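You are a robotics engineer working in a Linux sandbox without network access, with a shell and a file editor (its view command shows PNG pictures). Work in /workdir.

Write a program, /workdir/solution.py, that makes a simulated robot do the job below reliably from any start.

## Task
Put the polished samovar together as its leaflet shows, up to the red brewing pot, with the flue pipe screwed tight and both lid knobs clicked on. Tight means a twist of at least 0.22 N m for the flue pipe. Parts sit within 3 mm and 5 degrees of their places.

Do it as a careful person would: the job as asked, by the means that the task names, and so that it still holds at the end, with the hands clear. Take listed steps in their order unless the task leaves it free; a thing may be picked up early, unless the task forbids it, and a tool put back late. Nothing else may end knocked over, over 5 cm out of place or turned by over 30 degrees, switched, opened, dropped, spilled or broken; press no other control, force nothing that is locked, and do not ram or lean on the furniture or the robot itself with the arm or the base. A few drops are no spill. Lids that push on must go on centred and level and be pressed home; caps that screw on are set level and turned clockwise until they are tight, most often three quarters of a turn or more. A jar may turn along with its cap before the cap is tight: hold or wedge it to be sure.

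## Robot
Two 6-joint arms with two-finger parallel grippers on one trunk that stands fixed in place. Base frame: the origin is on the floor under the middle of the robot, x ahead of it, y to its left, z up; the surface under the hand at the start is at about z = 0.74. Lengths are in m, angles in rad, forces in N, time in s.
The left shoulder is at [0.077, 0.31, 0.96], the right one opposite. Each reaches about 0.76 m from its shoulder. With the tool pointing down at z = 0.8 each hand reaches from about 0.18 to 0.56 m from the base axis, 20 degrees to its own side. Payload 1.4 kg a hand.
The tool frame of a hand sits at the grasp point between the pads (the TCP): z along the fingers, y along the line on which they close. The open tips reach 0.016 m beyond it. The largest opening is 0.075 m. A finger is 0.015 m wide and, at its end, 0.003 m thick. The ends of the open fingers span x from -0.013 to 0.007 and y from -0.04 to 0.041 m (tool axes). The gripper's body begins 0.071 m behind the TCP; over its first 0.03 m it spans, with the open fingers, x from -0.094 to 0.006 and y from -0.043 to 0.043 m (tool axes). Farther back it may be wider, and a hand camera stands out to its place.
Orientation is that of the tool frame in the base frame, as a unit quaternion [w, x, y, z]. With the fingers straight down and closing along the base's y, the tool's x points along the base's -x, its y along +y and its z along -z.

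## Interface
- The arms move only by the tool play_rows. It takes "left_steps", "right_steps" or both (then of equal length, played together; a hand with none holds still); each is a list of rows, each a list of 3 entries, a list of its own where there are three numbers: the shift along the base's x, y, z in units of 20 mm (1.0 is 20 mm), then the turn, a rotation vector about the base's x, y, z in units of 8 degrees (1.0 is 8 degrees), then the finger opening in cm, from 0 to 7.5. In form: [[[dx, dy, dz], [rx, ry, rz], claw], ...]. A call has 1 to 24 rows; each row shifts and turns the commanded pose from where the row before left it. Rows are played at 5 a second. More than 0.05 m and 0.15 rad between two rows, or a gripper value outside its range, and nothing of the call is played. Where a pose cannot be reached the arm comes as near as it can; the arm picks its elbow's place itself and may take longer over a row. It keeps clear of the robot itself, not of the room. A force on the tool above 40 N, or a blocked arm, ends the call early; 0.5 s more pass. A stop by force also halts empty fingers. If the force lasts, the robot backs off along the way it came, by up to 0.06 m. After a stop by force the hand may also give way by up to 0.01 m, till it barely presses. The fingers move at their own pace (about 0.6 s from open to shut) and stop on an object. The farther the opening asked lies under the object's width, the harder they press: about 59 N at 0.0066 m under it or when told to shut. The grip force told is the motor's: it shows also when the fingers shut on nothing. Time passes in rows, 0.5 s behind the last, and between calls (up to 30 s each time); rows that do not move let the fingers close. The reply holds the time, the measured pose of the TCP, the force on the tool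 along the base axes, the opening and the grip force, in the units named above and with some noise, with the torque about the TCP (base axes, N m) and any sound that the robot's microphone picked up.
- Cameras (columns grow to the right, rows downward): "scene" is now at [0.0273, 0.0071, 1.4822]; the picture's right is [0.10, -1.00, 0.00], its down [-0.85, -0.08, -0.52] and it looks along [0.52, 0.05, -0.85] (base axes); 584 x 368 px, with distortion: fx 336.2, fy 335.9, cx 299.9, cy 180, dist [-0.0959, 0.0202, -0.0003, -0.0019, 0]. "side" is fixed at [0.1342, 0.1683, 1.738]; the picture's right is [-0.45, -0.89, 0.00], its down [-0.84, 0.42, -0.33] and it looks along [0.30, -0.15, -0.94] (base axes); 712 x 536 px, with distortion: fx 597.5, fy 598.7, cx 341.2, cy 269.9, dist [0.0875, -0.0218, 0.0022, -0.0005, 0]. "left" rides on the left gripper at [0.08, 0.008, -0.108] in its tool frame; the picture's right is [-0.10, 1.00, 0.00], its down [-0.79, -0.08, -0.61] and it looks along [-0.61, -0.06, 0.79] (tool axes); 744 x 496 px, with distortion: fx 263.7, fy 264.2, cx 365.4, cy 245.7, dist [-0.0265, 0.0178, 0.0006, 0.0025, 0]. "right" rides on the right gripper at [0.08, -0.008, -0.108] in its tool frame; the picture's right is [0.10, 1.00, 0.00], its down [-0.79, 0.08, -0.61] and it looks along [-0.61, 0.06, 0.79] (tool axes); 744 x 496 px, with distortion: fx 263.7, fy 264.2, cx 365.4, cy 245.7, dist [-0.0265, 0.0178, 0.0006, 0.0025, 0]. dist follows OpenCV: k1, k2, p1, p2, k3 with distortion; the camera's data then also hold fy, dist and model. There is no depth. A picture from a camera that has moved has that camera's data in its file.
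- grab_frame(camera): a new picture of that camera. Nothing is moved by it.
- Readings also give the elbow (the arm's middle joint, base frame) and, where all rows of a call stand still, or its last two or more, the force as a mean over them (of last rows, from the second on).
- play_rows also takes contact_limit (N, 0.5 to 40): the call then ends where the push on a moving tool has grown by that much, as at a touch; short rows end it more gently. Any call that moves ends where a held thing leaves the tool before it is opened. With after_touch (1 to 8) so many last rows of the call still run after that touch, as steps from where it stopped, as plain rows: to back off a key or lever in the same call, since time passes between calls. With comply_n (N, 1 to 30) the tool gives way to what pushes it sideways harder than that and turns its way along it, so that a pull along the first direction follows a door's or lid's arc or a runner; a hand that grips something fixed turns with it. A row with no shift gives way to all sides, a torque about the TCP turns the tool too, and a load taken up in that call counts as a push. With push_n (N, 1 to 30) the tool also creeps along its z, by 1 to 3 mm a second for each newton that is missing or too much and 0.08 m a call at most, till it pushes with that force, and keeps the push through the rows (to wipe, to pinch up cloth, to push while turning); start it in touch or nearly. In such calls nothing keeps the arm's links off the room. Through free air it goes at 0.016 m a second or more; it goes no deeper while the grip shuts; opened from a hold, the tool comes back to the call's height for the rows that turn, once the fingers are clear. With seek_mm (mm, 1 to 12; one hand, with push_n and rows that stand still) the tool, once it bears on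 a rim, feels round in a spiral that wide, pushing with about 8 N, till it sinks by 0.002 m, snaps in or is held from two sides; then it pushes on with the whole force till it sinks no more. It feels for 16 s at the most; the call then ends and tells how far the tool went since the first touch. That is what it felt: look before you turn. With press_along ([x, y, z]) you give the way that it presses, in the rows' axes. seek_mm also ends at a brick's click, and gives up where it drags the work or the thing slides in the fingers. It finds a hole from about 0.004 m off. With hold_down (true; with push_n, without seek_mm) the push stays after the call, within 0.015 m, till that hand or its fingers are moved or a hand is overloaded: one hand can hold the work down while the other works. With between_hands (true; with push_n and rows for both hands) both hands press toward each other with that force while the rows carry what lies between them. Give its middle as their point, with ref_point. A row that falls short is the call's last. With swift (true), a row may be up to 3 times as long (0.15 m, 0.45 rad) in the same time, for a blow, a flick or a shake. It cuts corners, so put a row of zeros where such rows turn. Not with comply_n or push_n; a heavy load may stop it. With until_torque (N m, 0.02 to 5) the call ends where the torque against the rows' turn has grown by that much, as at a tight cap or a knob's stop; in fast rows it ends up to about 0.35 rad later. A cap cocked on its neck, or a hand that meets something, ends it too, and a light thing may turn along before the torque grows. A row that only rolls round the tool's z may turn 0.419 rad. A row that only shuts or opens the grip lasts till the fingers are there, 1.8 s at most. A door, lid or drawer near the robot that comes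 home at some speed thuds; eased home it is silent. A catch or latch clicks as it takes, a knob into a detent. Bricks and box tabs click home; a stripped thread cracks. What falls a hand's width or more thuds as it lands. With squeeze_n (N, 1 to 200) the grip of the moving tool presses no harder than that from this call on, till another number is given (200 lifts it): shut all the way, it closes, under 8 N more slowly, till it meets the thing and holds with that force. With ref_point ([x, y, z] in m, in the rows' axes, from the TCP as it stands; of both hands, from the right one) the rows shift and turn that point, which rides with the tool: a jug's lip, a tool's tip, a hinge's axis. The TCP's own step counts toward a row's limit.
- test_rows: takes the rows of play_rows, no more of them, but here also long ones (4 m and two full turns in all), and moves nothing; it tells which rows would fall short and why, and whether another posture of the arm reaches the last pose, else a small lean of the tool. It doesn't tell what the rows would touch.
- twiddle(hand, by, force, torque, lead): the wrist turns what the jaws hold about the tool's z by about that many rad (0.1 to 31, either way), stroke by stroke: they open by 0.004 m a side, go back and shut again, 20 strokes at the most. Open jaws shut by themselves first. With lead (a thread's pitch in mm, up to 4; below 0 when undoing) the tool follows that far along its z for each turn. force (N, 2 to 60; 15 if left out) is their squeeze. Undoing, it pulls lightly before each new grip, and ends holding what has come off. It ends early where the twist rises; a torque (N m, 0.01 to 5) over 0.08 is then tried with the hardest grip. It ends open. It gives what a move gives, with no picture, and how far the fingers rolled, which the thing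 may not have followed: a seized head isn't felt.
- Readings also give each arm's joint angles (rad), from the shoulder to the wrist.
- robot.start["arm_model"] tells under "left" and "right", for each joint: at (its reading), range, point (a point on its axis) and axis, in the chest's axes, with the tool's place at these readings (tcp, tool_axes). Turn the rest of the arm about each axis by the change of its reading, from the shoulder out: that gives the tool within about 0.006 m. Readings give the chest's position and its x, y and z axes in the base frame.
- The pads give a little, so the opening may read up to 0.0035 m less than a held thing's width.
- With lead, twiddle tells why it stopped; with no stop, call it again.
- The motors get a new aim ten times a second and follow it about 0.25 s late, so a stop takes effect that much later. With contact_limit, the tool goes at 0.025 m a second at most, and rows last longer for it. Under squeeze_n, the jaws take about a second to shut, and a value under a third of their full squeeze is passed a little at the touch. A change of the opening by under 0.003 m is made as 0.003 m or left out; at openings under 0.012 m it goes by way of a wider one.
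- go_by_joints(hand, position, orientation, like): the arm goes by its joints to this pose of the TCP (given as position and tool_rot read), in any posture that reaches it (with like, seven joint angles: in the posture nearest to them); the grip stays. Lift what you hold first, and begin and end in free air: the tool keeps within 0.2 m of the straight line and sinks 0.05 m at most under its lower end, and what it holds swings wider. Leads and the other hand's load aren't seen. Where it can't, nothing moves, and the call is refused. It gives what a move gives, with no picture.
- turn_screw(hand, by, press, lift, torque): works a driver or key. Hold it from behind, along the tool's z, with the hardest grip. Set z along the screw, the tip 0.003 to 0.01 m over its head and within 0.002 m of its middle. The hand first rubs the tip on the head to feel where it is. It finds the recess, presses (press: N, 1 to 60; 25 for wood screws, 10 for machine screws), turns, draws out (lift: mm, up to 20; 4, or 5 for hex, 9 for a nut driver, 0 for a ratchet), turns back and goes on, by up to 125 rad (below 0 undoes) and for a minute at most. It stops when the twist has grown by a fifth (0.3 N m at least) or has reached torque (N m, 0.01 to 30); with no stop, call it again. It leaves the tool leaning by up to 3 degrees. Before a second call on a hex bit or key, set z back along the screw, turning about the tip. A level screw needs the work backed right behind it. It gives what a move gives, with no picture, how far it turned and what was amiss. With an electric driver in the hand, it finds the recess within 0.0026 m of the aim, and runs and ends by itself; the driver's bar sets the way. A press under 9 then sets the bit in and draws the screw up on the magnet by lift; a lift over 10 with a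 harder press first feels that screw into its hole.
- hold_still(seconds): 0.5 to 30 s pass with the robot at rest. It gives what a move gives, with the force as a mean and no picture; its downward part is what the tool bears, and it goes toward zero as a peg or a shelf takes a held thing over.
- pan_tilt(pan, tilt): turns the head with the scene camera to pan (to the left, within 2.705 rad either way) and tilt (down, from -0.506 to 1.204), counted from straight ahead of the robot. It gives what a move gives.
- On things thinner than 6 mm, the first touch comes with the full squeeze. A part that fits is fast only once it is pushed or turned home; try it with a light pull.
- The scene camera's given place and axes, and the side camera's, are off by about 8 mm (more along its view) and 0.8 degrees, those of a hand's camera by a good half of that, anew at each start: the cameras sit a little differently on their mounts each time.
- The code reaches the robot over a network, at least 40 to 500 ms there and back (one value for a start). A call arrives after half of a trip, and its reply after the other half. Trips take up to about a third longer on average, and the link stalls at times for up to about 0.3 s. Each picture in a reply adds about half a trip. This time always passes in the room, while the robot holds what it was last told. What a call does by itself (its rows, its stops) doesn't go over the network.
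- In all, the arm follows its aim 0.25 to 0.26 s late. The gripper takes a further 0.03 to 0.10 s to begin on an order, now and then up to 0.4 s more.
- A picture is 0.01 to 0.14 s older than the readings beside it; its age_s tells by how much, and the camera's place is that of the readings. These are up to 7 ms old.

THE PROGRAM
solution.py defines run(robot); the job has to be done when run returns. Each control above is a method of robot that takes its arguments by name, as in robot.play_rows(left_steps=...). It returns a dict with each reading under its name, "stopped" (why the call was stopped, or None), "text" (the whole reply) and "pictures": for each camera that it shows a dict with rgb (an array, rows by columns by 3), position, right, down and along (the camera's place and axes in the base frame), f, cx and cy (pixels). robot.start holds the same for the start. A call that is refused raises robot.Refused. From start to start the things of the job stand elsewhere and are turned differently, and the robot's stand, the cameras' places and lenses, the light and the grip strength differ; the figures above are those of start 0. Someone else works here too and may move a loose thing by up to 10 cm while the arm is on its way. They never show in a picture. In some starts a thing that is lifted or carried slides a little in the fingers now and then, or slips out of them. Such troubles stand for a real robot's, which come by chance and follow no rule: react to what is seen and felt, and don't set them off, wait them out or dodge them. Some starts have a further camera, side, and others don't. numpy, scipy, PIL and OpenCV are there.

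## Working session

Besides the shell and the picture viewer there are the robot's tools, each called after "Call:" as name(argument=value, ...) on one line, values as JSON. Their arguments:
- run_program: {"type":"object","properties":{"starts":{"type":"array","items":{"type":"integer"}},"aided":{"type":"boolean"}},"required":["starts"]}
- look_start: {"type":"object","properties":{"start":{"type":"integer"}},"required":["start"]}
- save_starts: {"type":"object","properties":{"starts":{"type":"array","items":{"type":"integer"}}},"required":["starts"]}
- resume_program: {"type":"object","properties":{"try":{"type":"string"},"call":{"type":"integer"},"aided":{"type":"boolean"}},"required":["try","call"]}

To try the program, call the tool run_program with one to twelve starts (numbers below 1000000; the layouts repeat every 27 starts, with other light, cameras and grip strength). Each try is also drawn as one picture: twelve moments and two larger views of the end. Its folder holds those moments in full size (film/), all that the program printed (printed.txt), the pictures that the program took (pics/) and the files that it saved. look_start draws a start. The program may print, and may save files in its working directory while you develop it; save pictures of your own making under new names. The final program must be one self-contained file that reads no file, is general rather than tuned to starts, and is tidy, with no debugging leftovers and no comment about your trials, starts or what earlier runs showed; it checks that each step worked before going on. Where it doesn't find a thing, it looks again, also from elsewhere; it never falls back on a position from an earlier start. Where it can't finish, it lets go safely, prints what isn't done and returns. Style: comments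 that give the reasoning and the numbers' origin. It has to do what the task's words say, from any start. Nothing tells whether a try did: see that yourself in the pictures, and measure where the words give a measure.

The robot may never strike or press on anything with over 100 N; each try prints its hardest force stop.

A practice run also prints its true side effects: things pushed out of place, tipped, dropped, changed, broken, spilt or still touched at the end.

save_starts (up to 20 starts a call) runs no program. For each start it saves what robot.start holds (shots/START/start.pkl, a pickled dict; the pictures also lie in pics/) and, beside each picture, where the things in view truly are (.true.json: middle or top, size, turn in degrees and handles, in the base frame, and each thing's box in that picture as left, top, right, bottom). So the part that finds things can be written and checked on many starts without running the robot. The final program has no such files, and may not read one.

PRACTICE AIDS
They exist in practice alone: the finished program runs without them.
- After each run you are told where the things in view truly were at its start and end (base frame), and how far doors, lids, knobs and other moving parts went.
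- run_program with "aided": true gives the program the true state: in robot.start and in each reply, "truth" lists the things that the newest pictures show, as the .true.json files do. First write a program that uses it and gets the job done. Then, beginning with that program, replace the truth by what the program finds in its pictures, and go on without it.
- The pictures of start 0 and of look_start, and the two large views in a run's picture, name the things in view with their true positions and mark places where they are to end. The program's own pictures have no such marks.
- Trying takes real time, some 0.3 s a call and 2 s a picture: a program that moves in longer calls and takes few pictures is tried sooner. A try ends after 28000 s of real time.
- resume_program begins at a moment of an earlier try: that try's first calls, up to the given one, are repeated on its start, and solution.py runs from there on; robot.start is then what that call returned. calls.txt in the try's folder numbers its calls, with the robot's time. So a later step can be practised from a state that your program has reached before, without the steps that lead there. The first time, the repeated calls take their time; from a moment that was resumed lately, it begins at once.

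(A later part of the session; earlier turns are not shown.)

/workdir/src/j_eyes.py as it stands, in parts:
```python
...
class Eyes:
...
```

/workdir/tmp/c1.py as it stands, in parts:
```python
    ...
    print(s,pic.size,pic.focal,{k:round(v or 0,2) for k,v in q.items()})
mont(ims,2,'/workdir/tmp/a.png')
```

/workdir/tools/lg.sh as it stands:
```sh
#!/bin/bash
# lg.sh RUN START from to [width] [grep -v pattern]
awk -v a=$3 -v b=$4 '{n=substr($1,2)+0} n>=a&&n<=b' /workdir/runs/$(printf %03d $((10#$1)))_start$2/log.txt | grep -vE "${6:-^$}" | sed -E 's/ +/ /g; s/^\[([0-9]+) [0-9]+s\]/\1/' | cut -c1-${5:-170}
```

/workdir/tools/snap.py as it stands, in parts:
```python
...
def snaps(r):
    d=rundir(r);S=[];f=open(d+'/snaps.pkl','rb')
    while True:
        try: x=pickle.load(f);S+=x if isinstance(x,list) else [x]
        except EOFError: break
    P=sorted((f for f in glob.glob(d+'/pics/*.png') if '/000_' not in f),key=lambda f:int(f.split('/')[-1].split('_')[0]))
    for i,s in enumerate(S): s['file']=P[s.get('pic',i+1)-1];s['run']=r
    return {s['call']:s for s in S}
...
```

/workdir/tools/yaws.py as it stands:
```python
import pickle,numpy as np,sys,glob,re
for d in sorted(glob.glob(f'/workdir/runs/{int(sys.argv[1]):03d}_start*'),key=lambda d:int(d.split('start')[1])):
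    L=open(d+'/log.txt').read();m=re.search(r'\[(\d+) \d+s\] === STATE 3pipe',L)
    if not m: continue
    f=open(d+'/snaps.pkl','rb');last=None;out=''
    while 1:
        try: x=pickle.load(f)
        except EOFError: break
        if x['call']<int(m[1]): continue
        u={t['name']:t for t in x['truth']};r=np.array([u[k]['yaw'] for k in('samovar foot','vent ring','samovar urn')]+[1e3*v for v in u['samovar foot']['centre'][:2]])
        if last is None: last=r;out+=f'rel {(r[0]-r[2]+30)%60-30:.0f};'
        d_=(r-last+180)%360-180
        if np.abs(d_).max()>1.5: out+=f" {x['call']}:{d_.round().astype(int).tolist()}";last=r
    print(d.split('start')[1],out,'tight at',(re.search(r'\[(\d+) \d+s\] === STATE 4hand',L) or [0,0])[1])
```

View /workdir/runs/037_start122/film.png

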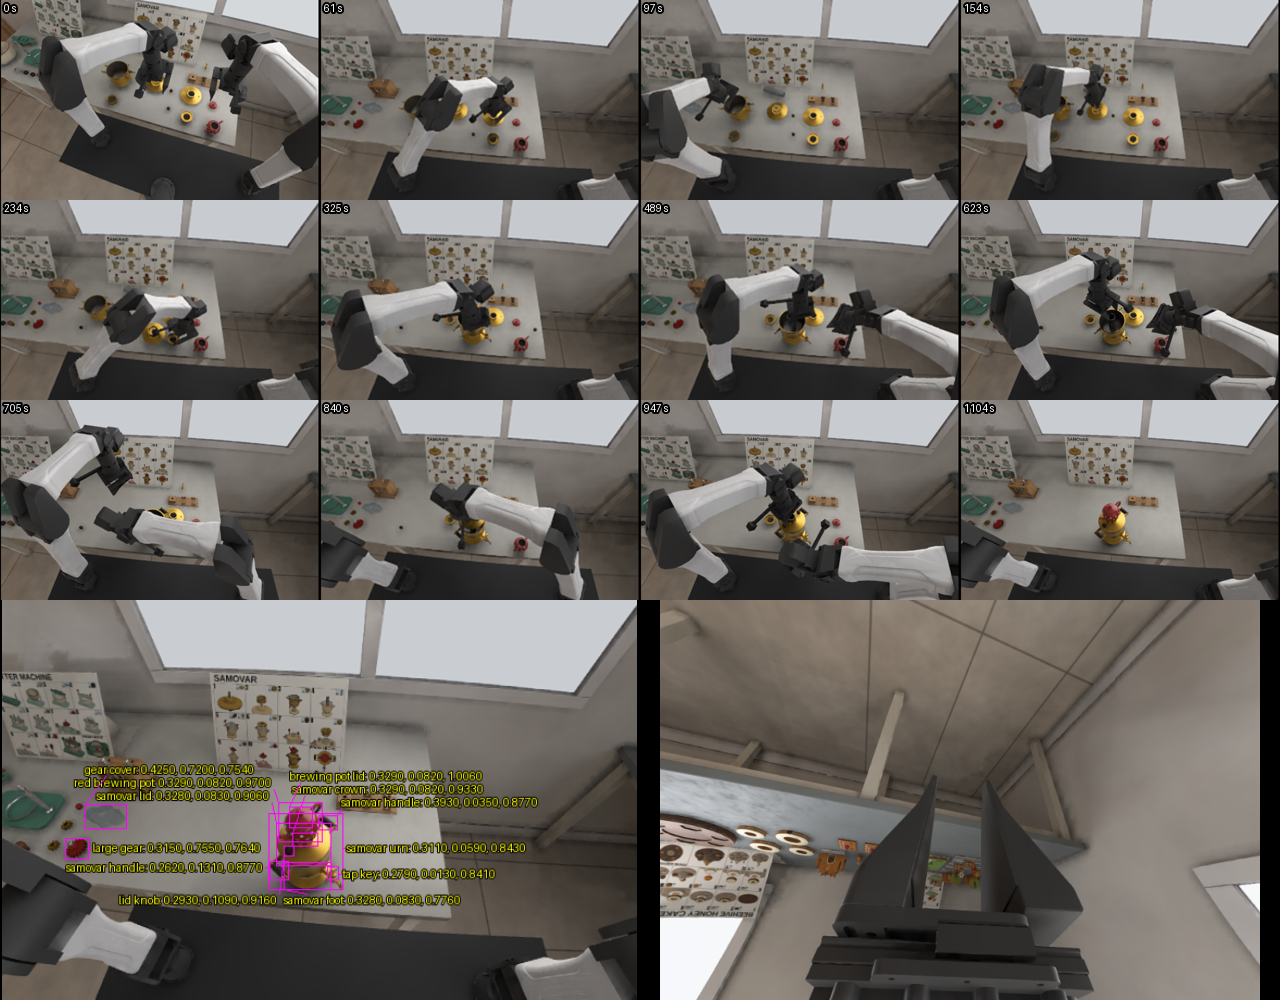

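```bash
cd /workdir && cp solution.py tmp/solution037.py; ls runs/037_start128 runs/037_start128/film; cat runs/037_start128/printed.txt | cut -c1-200; sed -n 1,3p runs/037_start128/calls.txt | cut -c1-250; grep -n "push_n" runs/037_start128/calls.txt | cut -c1-220 | sed -n '1,4p;$p'
```

```text
runs/037_start128:
calls.txt
film
film.png
pics
printed.txt
solution.py

runs/037_start128/film:
00_0s.png
01_61s.png
02_110s.png
03_183s.png
04_256s.png
05_394s.png
06_611s.png
07_737s.png
08_856s.png
09_970s.png
10_1083s.png
11_1237s.png
Trying again: stopped in row 1 (left hand): the held thing left the tool; the commanded pose is now the measured one
1 1.4 s pan_tilt
2 4.8 s play_rows
3 9.2 s play_rows
```

```bash
cd /workdir && cat > tools/last.py <<'EOF'
"""last.py RUN START...: the last hand pictures of tries (the watcher's and the worker's)."""
import sys,glob,cv2,numpy as np
rows=[]
for s in sys.argv[2:]:
    d=glob.glob(f'/workdir/runs/{int(sys.argv[1]):03d}_start{s}')[0]
    P=sorted(glob.glob(d+'/pics/*.png'),key=lambda f:int(f.split('/')[-1].split('_')[0]))
    ims=[cv2.imread(f)[::-1,::-1].copy() for f in P[-2:]]
    for im in ims: cv2.putText(im,s,(10,30),0,1,(255,0,255),2)
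    rows.append(np.hstack(ims))
cv2.imwrite('/workdir/tmp/a.png',np.vstack(rows))
EOF
python tools/last.py 37 121 122; sed -n 255,300p runs/037_start128/calls.txt | tr '\n' ';' | cut -c1-900
```

```text
255 413.1 s play_rows;256 413.4 s grab_frame;257 413.8 s grab_frame;258 419.8 s play_rows;259 422.3 s play_rows;260 427.9 s play_rows;261 428.2 s grab_frame;262 430.8 s play_rows;263 431.0 s grab_frame;264 432.4 s play_rows;265 433.5 s play_rows;266 433.8 s grab_frame;267 435.7 s play_rows;268 436.7 s play_rows;269 437.8 s play_rows;270 439.0 s play_rows;271 440.1 s play_rows;272 441.1 s play_rows;273 443.2 s play_rows;274 443.5 s grab_frame;275 449.4 s play_rows;276 452.6 s play_rows;277 459.1 s play_rows;278 462.3 s play_rows;279 462.5 s grab_frame;280 462.9 s grab_frame;281 464.5 s play_rows;282 464.8 s grab_frame;283 465.2 s grab_frame;284 466.6 s play_rows;285 467.5 s play_rows;286 468.5 s play_rows;287 468.7 s grab_frame;288 469.1 s grab_frame;289 471.8 s play_rows;290 472.9 s play_rows;291 474.3 s play_rows;292 475.7 s play_rows;293 477.0 s play_rows;294 478.2 s play_rows;295 479.
```

View /workdir/tmp/a.png

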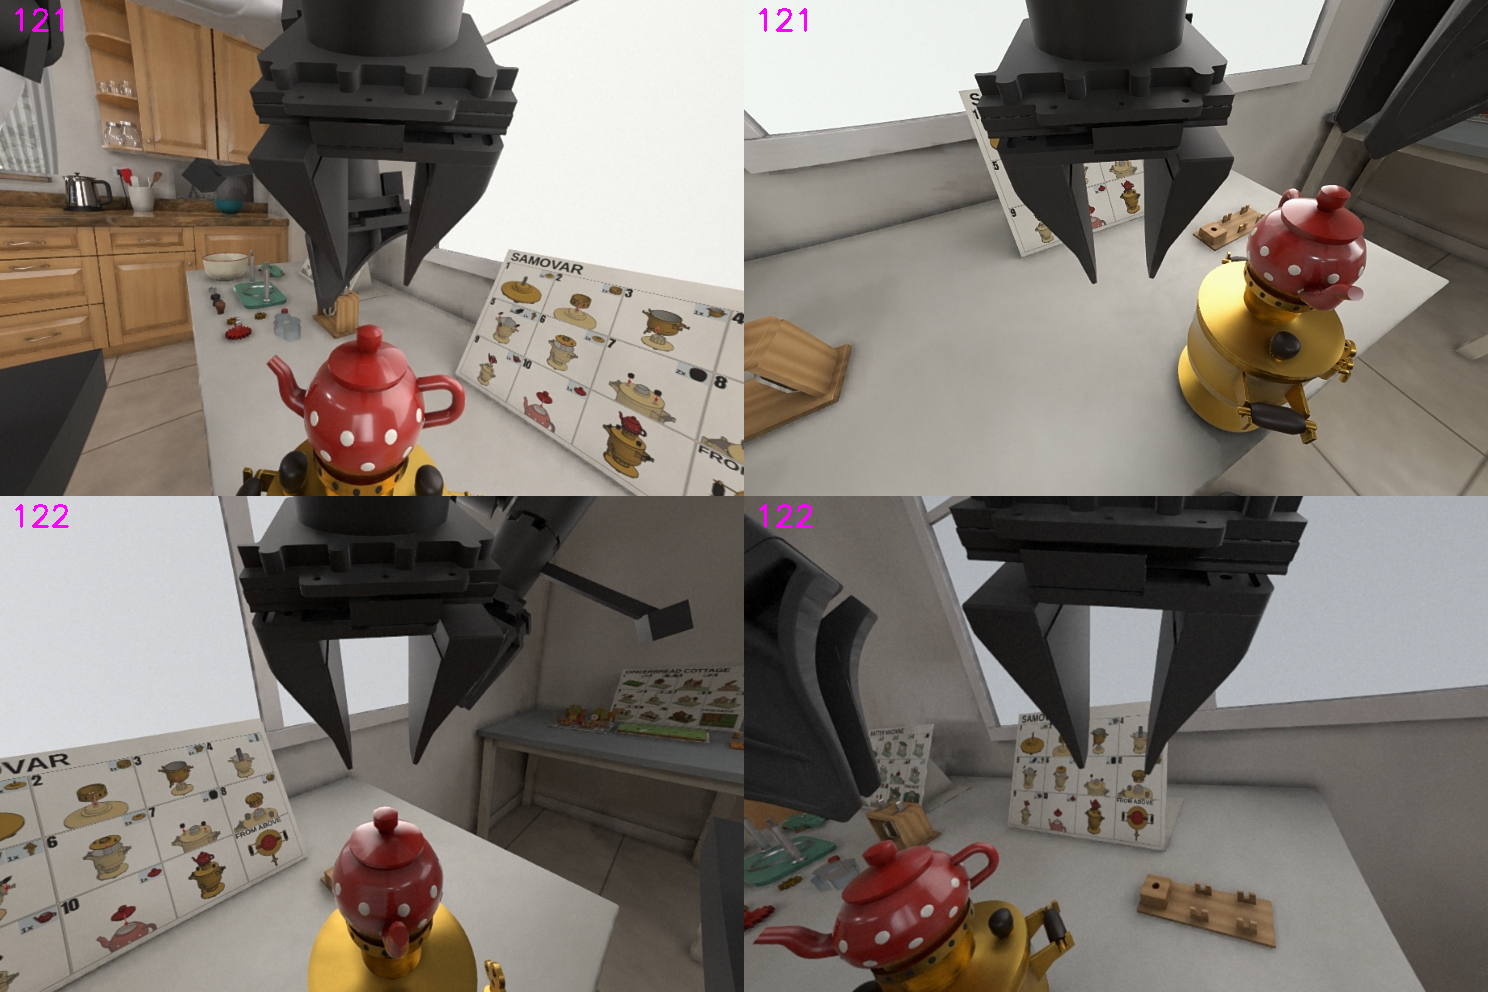

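```bash
cd /workdir
for r in 32 33 34; do python tools/yaws.py $r; done | cut -c1-200
```

```text
75 rel -1; tight at 416
81 rel 0; 401:[-3, -4, -3, -2, -2] 408:[-2, -1, -2, 1, 1] tight at 415
82 rel 3; 365:[-2, -3, -2, 1, 0] tight at 372
83 rel 1; 388:[-2, -1, -1, 0, -1] tight at 395
84 rel 0; tight at 476
85 rel -1; tight at 419
86 rel 0; tight at 415
87 rel 1; tight at 405
88 rel 0; 509:[1, -1, -2, 3, -2] tight at 516
89 rel -1; tight at 317
90 rel -1; tight at 432
91 rel 0; tight at 447
93 rel -1; tight at 386
94 rel 0; tight at 423
95 rel 0; tight at 430
96 rel 0; 380:[-1, -2, -3, -3, 0] tight at 393
97 rel -1; 441:[-10, -9, -3, 2, 8] tight at 448
98 rel 2; 447:[-2, -2, -2, 1, 0] tight at 454
99 rel -1; 449:[-3, -4, -4, -2, 0] tight at 458
100 rel -1; 441:[-17, -23, -18, -4, 8] tight at 479
101 rel 0; tight at 485
102 rel 2; 400:[-3, -3, -3, 0, 1] tight at 407
103 rel -1; 410:[1, 0, 0, 0, -2] tight at 417
104 rel -1; 552:[0, 0, -1, 2, 0] tight at 558
105 rel 2; 470:[-2, 5, 10, 0, -1] tight at 484
106 rel -2; tight at 448
107 rel -2; 453:[-3, -3, -3, 2, 0] tight at 460
108 rel 0; 400:[-3, -1, 0, 1, 0] tight at 420
109 rel 0; tight at 442
110 rel 0; tight at 369
111 rel -1; tight at 442
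112 rel 1; tight at 434
113 rel 0; tight at 404
114 rel -2; 427:[-4, -3, -3, -2, -1] tight at 434
115 rel -1; tight at 479
116 rel -1; 315:[-2, -2, -1, 2, 0] tight at 322
```

```bash
cd /workdir && cat src/g_motion.py; grep -n "def foot_shape" -A14 src/d_shapes.py; grep -n "def urn_shape" -A22 src/d_shapes.py;  grep -n "def pipe_shape" -A6 src/d_shapes.py; grep -n "def ring_shape" -A5 src/d_shapes.py
```

```text
# ----------------------------------------------------------------------------
# Moving an arm
# ----------------------------------------------------------------------------

class Setback(Exception):
    """A step has not worked; it may be tried again."""


class Arm(Linkage):
    # The joints are springs (N m / rad), and friction holds them this far (rad) behind their command.
    STIFFNESS = np.array([80, 80, 80, 10, 10, 10])
    FRICTION = np.array([0.007, 0.015, 0.008, 0.005, 0.005, 0.005])

    def __init__(self, robot, world, side):
        super().__init__(world, side, robot.start)
        world.arms.append(self)
        self.robot, self.reply = robot, robot.start
        self.command, self.sent = self.q, forward(side, self.q)
        self.lag = np.array([self.FRICTION, -self.FRICTION])  # as learnt, for each way of turning
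        self.opening = 75 * MM
        self.held = self.grip = None
        self.balked = []  # the tool's poses at setbacks

    def mirrored(self, posture):
        """A posture of the left arm, as this arm takes it."""
        return posture * [SIDES[self.side], 1, 1, 1, SIDES[self.side], SIDES[self.side]]

    def take_in(self, reply):
        self.reply = reply
        self.world.heard += str(reply.get("heard") or "")
        for arm in self.world.arms:
            arm.read(reply)

    def send(self, postures):
        """Commands these postures, one a row."""
        for first in range(0, len(postures), 24):
            rows = []
            for self.command in postures[first:first + 24]:
                # The robot rounds each row, so they are rounded here and the rest is carried on.
                T = forward(self.side, self.command)
                shift = (T - self.sent)[:3, 3].round(4)
                turn = vector_of(T[:3, :3] @ self.sent[:3, :3].T).round(3)
                self.sent = pose(rot_of(turn) @ self.sent[:3, :3], self.sent[:3, 3] + shift)
                rows.append([(shift / 0.02).tolist(), (turn / (8 * DEG)).tolist(),
                             float(np.clip(100 * self.opening, 0, 7.5))])
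            try:
                self.take_in(self.robot.play_rows(**{self.side + "_steps": rows}))
                why = self.reply["stopped"] or "short by" in self.reply["text"] and f"the {self.side} hand falls short"
            except self.robot.Refused as refusal:
                why = str(refusal)
            if why:
                self.resume()
                raise Setback(why)
            if self.has_dropped():
                raise Setback(f"{self.held} has slipped out")

    def has_dropped(self):
        """The fingers may have caught it again by its tip, but that hold would not last."""
        return self.held and self.width < 0.75 * self.grip.width - 2 * MM

    def resume(self):
        """Rows are relative, so after a stop the command is made a known pose again."""
        self.command = self.q + self.yield_to(self.q)
        self.sent = forward(self.side, self.command)
        x, y, z, w = Rotation.from_matrix(self.sent[:3, :3]).as_quat().tolist()
        try:
            self.take_in(self.robot.go_by_joints(
                hand=self.side, position=self.sent[:3, 3].tolist(), orientation=[w, x, y, z],
                like=self.reply[self.side + "_joint angles"]))
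        except self.robot.Refused:
            pass  # the stop has left the command near the tool, and the lag that is learnt takes up the rest

    def yield_to(self, q, push=0.0):
        """How far the joints give way under the load, and when it is pressed down with `push` N."""
        frames = self.frames_at(q)
        up, wrench = frames[-1][2, :3], np.zeros(6)
        if self.held:
            for force, spot in ((9.81 * self.load, self.held.shape.centre), (-push, np.zeros(3))):
                wrench += force * np.r_[up, np.cross(apply(self.held.local, spot), up)]
        return jacobian(frames).T @ wrench / self.STIFFNESS

    def follow(self, postures, pace, push=0.0, learn=False):
        """Goes through the postures at `pace` m a row, leading each joint by its friction."""
        way = np.vstack([self.q, postures])
        turning = np.clip(np.diff(way, axis=0) / 1.5e-3, -1, 1)
        aims = [q + self.yield_to(q, push) + self.lag[0] * (1 + t) / 2 + self.lag[1] * (1 - t) / 2
                for q, t in zip(way[1:], turning)]
        aims = np.clip(aims, JOINT_LOW - [0, 0, 0.1, 0, 0, 0], JOINT_HIGH)
        self.send(paced(self.side, np.vstack([self.command, aims]), pace))
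        if learn:
            self.lag += 0.5 * np.clip(way[-1] - self.q, -0.015, 0.015) * [turning[-1] == 1, turning[-1] == -1]
            self.lag = np.clip(self.lag, -0.04, 0.04)

    def line(self, A, B):
        """Postures along the straight way of the tool from A to B."""
        shift, turn = (B - A)[:3, 3], vector_of(B[:3, :3] @ A[:3, :3].T)
        shares = np.linspace(0, 1, int(max(length(shift) / 0.015, length(turn) / 0.1)) + 2)[1:]
        return [self.posture(pose(rot_of(s * turn) @ A[:3, :3], A[:3, 3] + s * shift)) for s in shares]

    def glide(self, T, pace=8 * MM, **options):
        """Moves the tool straight to T."""
        postures = self.line(self.pose(), T)
        if slack(postures[-1]) < -0.03:
            raise Setback("the hand cannot reach there")
        self.follow(postures, pace, **options)

    def settle(self, T, within):
        """Moves the tool straight to T in free air, and again till it is there, asking a little less each time."""
        spot, lag = self.held.local[:, 3] if self.held else [0, 0, 0, 1], self.lag.copy()
        for tolerance in within + np.array([0, 0, 0.2, 0.5, 0.8, 1.1, 1.5, 2, 2, 2, 2]) * MM:
            self.glide(T, learn=True)
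            if length((T - self.pose()) @ spot * [1, 1, 0.35, 0]) < tolerance:
                return
        self.lag = lag  # a hand that is blocked learns nothing about friction
        raise Setback(f"the {self.side} hand does not get to its place")

    def set_opening(self, opening, step=75 * MM):
        """Moves the fingers, by `step` at a time."""
        for self.opening in np.linspace(self.opening, opening, int(abs(opening - self.opening) / step) + 2)[1:]:
            self.send([self.command])

    def bear_down(self, push):
        """Rests the held thing where it is, and presses on it with `push` N."""
        self.follow([self.q], 5 * MM, push=9.81 * self.load + push)


def refined(postures, step):
    return np.vstack([postures[:1]] + [np.linspace(a, b, int(np.abs(b - a).max() / step) + 2)[1:]
                                       for a, b in zip(postures, postures[1:])])


def paced(side, postures, pace):
    """One posture a row, along straight lines in joint space."""
    fine = refined(postures, 0.04)
    tools = [forward(side, q) for q in fine]
    steps = np.array([change_between(A, B) for A, B in zip(tools, tools[1:])])
    rows = np.r_[0, np.maximum(length(steps[:, :3]) / pace, length(steps[:, 3:]) / 0.105).cumsum()]
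    # Start and stop gently; the fastest row is then 1.3 times the mean, still under 0.15 rad.
    share = np.linspace(0, 1, int(rows[-1]) + 2)[1:]
    marks = rows[-1] * (share - 0.3 * np.sin(2 * np.pi * share) / (2 * np.pi))
    return np.column_stack([np.interp(marks, rows, joint) for joint in fine.T])


14:def foot_shape():
15-    plate = [(0, 9), (56, 9), (60, 10.9), (60, 14.8), (42.2, 19.9), (28.3, 26.7), (29, 28.5), (29, 30), (22, 30),
16-             (22, 38.1), (20.1, 40.1), (4.7, 40.1, STEEL), (4.7, 71, STEEL), (3.7, 72, STEEL), (0, 72)]
17-    pad = [(0, 0), (5.8, 0), (8.4, 3), (8.4, 10), (0, 10)]
18-    return Shape(Lathe(BRASS, plate), *(Lathe(BLACK, pad, 46.2 * rot_z(k * np.pi / 3) @ EX) for k in range(6)))
19-
20-
21-def ring_shape():
22-    return Shape(Lathe(BRASS, [(23.4, 0), (27, 0), (27, 24), (23.4, 24), (22.8, 22), (22.8, 2)]))
23-
24-
25-def urn_shape():
26-    outside = [(6, 7), (28.5, 7), (29.5, 0), (33, 0), (33, 7.6), (48.4, 12.9), (54.7, 21.6), (58.5, 39.7),
27-               (58.5, 100.8), (59.2, 101), (59.2, 109), (60, 110), (60, 112)]
28-    inside = [(r, z, TIN) for r, z in ((56.4, 112), (56.2, 42), (51, 25), (44, 16), (30, 11))] + [(6, 11, BLACK)]
25:def urn_shape():
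26-    outside = [(6, 7), (28.5, 7), (29.5, 0), (33, 0), (33, 7.6), (48.4, 12.9), (54.7, 21.6), (58.5, 39.7),
27-               (58.5, 100.8), (59.2, 101), (59.2, 109), (60, 110), (60, 112)]
28-    inside = [(r, z, TIN) for r, z in ((56.4, 112), (56.2, 42), (51, 25), (44, 16), (30, 11))] + [(6, 11, BLACK)]
29-    hook = ([(53.5, 71.8), (77.4, 81.5), (77.4, 97.8), (53.5, 97.8)],
30-            list(itertools.product((77.4, 84.7), (81.5, 87))), list(itertools.product((84.7, 91), (81.5, 97.8))))
31-    hooks = [Hull(BRASS, [(sx * x, sy * y, z) for x, z in piece for y in (19.7, 22.3)])
32-             for piece in hook for sx in (-1, 1) for sy in (-1, 1)]
33-    barrel = [(0, 21.8), (7.4, 21.8), (9.4, 23.8), (9.4, 46.2), (6.3, 46.2), (5.8, 44.7), (5.8, 25), (0, 25)]
34-    spout = [(0, -93, 33.5, 3.6), (0, -102.5, 33.5, 3.6), (0, -108.4, 28.6, 3.6), (0, -111.2, 17.3, 3.6)]
35-    return Shape(Lathe(BRASS, outside + inside), *hooks, Lathe(BRASS, barrel, (0, -86, 0)),
36-                 rod(BRASS, (0, -56, 33.5), (0, -79, 33.5), 5.1), *tube(BRASS, spout))
37-
38-
39-def pipe_shape():
40-    return Shape(Lathe(STEEL, [(0, 20, BLACK), (5, 20, BLACK), (5, 0), (17, 0), (17, 134), (16, 136),
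41-                               (14.4, 136, BLACK), (14.4, 30, BLACK), (0, 30)]))
42-
43-
44-def handle_shape():
45-    """Unlike the others it lies along z, with its middle at 0."""
46-    half = [(8.5, 7.1), (7.9, 13), (5.7, 18.2)]
47-    return Shape(Lathe(BLACK, [(0, -27, BRASS), (2.8, -27, BRASS), (2.8, -18.2), *((r, -z) for r, z in half[::-1]),
39:def pipe_shape():
40-    return Shape(Lathe(STEEL, [(0, 20, BLACK), (5, 20, BLACK), (5, 0), (17, 0), (17, 134), (16, 136),
41-                               (14.4, 136, BLACK), (14.4, 30, BLACK), (0, 30)]))
42-
43-
44-def handle_shape():
45-    """Unlike the others it lies along z, with its middle at 0."""
21:def ring_shape():
22-    return Shape(Lathe(BRASS, [(23.4, 0), (27, 0), (27, 24), (23.4, 24), (22.8, 22), (22.8, 2)]))
23-
24-
25-def urn_shape():
26-    outside = [(6, 7), (28.5, 7), (29.5, 0), (33, 0), (33, 7.6), (48.4, 12.9), (54.7, 21.6), (58.5, 39.7),
```

```bash
cd /workdir && sh tools/lg.sh 033 97 426 448 190 | cut -c1-190; echo; sh tools/lg.sh 034 105 455 484 190 | cut -c1-190; echo; sh tools/lg.sh 033 100 428 479 120 "opening\|look" | cut -c1-120
```

```text
427 opening 56.0 width 56.4 0.0
431 look lr foot81 hold74 foot71 hold78 | urn q70 d0.0,0.0 [342.8 43.8 787.3] t0.3 true [324. 17.] [787. 899.] t0 y-39.0 | pipe q56 d2.3,0.7 [343.4 44.2 798.2] t0.3 true [342. 39.] [798. 934
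432 glide l err [ 1.1 -0.3 1.4] z 927.0 [3.1, -3.1, 0.5] L 
433 glide l err [-0.2 -0.4 -0.3] z 925.3 [0.1, 0.4, 0.5] L 
434 opening 0.0 width 32.7 49.2
435 glide l err [-6.6 3.9 -1.5] z 796.8 [-2.8, 1.1, 4.7] 0.08 
436 glide l err [-5.5 6.9 -0. ] z 796.7 [-5.1, 5.2, 3.2] 0.29 
437 glide l err [-4.2 9.9 -0.9] z 795.7 [-2.3, 4.0, 12.4] 0.27 
438 glide l err [-4.1 10.4 -0.1] z 795.6 [-4.1, 3.1, 12.1] 0.42 
439 glide l err [-5.8 10.9 -0.4] z 795.1 [-2.8, 4.4, 14.1] 0.47 
440 bear 2 z 797.0 [0.1, -0.1, 2.5]
442 look lr | TURN foot lead 157.4 yaw -44 t0 true [344. 48.] [740. 812.] t0 y10.0
445 opening 56.0 width 56.4 0.0
446 glide l err [ 0. -0.4 -0.9] z 964.3 [-2.0, 3.1, -1.6] 
448 look lr urn74 hold72 urn61 hold77 | foot q74 d1.5,1.0 [344.8 52.4 740. ] t0.2 true [344. 48.] [740. 812.] t0 y10.0 | pipe q62 d7.6,2.2 [344.6 52.3 798.1] t0.3 true [344. 48.] [798. 934.]
448 SITS pipe [-0.3 -0.3 0.1 -0.2 0.2 3.3]
448 === STATE 4handle cpu 45

455 glide l err [ 3. -2.2 -2.3] z 795.2 [4.3, -2.2, 12.8] 0.08 
456 glide l err [ 2.7 -1.8 0. ] z 795.2 [4.0, -4.3, 13.0] 0.11 
457 glide l err [ 2.5 -1.9 -0.2] z 795.0 [3.1, -0.8, 13.8] 0.09 
458 glide l err [ 2.5 -2.3 -0.1] z 794.9 [1.6, -1.4, 13.8] 0.07 
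459 glide l err [ 2.5 -2. 1.3] z 796.1 [3.4, -4.4, 7.6] 0.08 
460 glide l err [ 2. -1.7 -0.1] z 796.0 [3.3, -1.8, 6.6] 0.09 
461 glide l err [ 1.4 -2. -0.1] z 795.9 [3.0, -3.0, 6.2] 0.28 
462 glide l err [-1.1 -1.6 -1.7] z 794.1 [2.1, -0.5, 10.0] 0.22 
463 glide l err [-1.2 -1.9 -0.5] z 793.6 [1.6, -2.5, 13.6] 0.06 
464 glide l err [-1.9 -1.4 -0.3] z 793.3 [-0.3, -3.6, 13.3] 0.41 
467 opening 56.0 width 56.6 0.0
471 look lr foot70 hold73 pot71 hold75 | urn q43 d0.0,0.0 [359.2 51.1 787.5] t0.2 true [343. 28.] [787. 899.] t0 y-31.0 | pipe q58 d5.5,0.1 [359.6 51.3 798.2] t0.3 true [358. 52.] [798. 934.
472 glide l err [-0.4 0. -0.2] z 925.5 [-0.3, 0.1, -1.4] L 
473 opening 0.0 width 33.0 52.8
474 glide l err [-2.1 3.5 -3.7] z 794.5 [-1.9, 0.9, 13.4] 0.43 
475 glide l err [-1.2 2.9 -0.6] z 793.8 [-3.5, 0.4, 17.6] 0.55 
476 bear 2 z 796.6 [-1.1, 0.4, 2.0]
478 look lr | TURN foot lead 179.3 yaw 27 t0 true [358. 52.] [740. 812.] t0 y139.0
481 opening 56.0 width 56.2 0.0
482 glide l err [-0.2 -0.4 -2.7] z 961.8 [-0.4, -0.1, -1.7] 
484 look lr urn76 hold74 urn65 pot70 | foot q75 d0.4,1.2 [359.2 51.8 740.2] t0.1 true [358. 52.] [740. 812.] t0 y139.0 | pipe q60 d2.5,0.6 [359.7 51.1 798.4] t0.3 true [358. 52.] [798. 934.]
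484 SITS pipe [ 0.7 -0.6 0.2 -0.3 -0. -3.6]
484 === STATE 4handle cpu 47

428 glide l err [2.8 2.7 0.1] z 798.1 [5.2, -1.0, 6.7] 0.04 
429 glide l err [ 3.2 1.8 -0.1] z 798.0 [5.5, -1.7, 6.8] 0.08 
430 STOPPED stopped in row 3 (left hand): the held thing left the tool; the commanded pose is now the measured one
430 TEXT stopped in row 3 (left hand): the held thing left the tool; the commanded pose is now the measured one
431 PRINT Trying again: stopped in row 3 (left hand): the held thing left the tool; the commanded pose is now the measur
437 opening 56.0 width 55.9 0.0
437 way r 2 [-1.3 -0.1 1.8 1.2 -0. -0. ]
440 glide l err [-0.5 -1. 0.3] z 976.4 [-3.4, 3.8, -2.2] 
441 look s urn29 foot19 hold78 pot73 lid84 crow77 cap83 hand68 | urn q44 d0.0,0.0 [344.5 29.6 787.2] t0.1 true [321. 25.
441 way l 1 [ 1.3 -0.1 1.8 1.2 0. 0. ]
444 look s urn41 foot22 hold78 pot74 lid77 key71 crow77 hand59 cap83 hand61 knob83 knob81 | urn q71 d8.6,17.4 [343.1 38.
444 VIEW pipe left d 0.27 el 50 apart [] cpu 0.8
444 way l 1 [-0.5 0.3 1.6 1.1 0. -0. ]
446 look l urn68 foot53 crow68 hold69 lid78 pot66 key71 hand57 hand60 cap64 | FIND pipe NO | TURN pipe lead 17.1 yaw -62
446 TRUNK [-7.5 -1. -1.2 0. 0. -0.1]
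446 VIEW pipe left d 0.22 el 50 apart [] cpu 0.2
446 way l 1 [-0.5 0.7 1.1 1.2 0. 0.3]
448 look l urn69 foot71 | TURN pipe lead 19.7 yaw -170 t0 true [344. 39.] [798. 934.] t0 y172.0
448 VIEW pipe right d 0.22 el 50 apart [75] cpu 0.2
448 way l 1 [ 1.3 -0.1 1.8 1.2 0. 0. ]
449 way r 1 [ 0.8 0.4 1.4 0.7 0.1 -0.7]
452 look r urn75 foot55 | TURN pipe lead 37.4 yaw -99 t0 true [344. 39.] [798. 934.] t0 y172.0
452 way r 1 [-1.3 -0.1 1.8 1.2 -0. -0. ]
454 way l 1 [-0.6 0.4 1.3 1.3 0. -1.5]
456 look l urn77 pipe59 foot77
457 glide l err [-0.3 0.8 -0.6] z 955.5 [6.5, -2.8, 1.3] L 
458 look l urn75 foot78 | pipe q59 d0.2,0.1 [342. 38. 798.5] t0.2 true [344. 39.] [798. 934.] t0 y172.0
459 glide l err [-0.6 0.2 0.3] z 956.3 [-3.0, 2.6, -1.7] L 
460 look l urn76 foot77 | pipe q60 d0.1,0.0 [342.1 38. 798.4] t0.2 true [344. 39.] [798. 934.] t0 y172.0
461 glide l err [-0.8 0.4 0.4] z 926.2 [3.7, -1.5, 1.9] L 
466 opening 24.0 width 33.1 51.6
467 glide l err [-0.8 0.5 -1.3] z 797.1 [-2.7, 1.5, 4.5] 0.08 
468 glide l err [-0.1 -0.1 -0.4] z 796.8 [-5.1, 5.3, 3.7] 0.05 
469 glide l err [-0.4 -0.2 -0.1] z 796.6 [-1.6, 2.6, 6.0] 0.07 
470 glide l err [-0.8 -0.5 -0.2] z 796.4 [-2.0, 2.0, 5.5] 0.24 
471 glide l err [-1.6 -0.6 -1.1] z 795.3 [-2.4, 0.6, 12.4] 0.41 
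472 glide l err [-0.8 -0.8 0.2] z 795.6 [1.7, -2.3, 14.2] 0.53 
473 bear 2 z 797.2 [-2.9, 1.9, 1.2]
474 look l | TURN foot lead 101.2 yaw 1 t0 true [344. 39.] [740. 812.] t0 y-119.0
477 opening 56.0 width 55.7 0.0
478 glide l err [ 0.9 -0.7 -0.6] z 962.9 [-5.4, 5.3, -3.1] 
479 look l urn75 hold73 | foot q77 d0.7,0.7 [342.3 37. 739.9] t0.3 true [344. 39.] [740. 812.] t0 y-119.0 | pipe q63 d1.
479 SITS pipe [ 1.1 -0.1 -0.3 0.1 -0.1 2.3]
479 === STATE 4handle cpu 57
```

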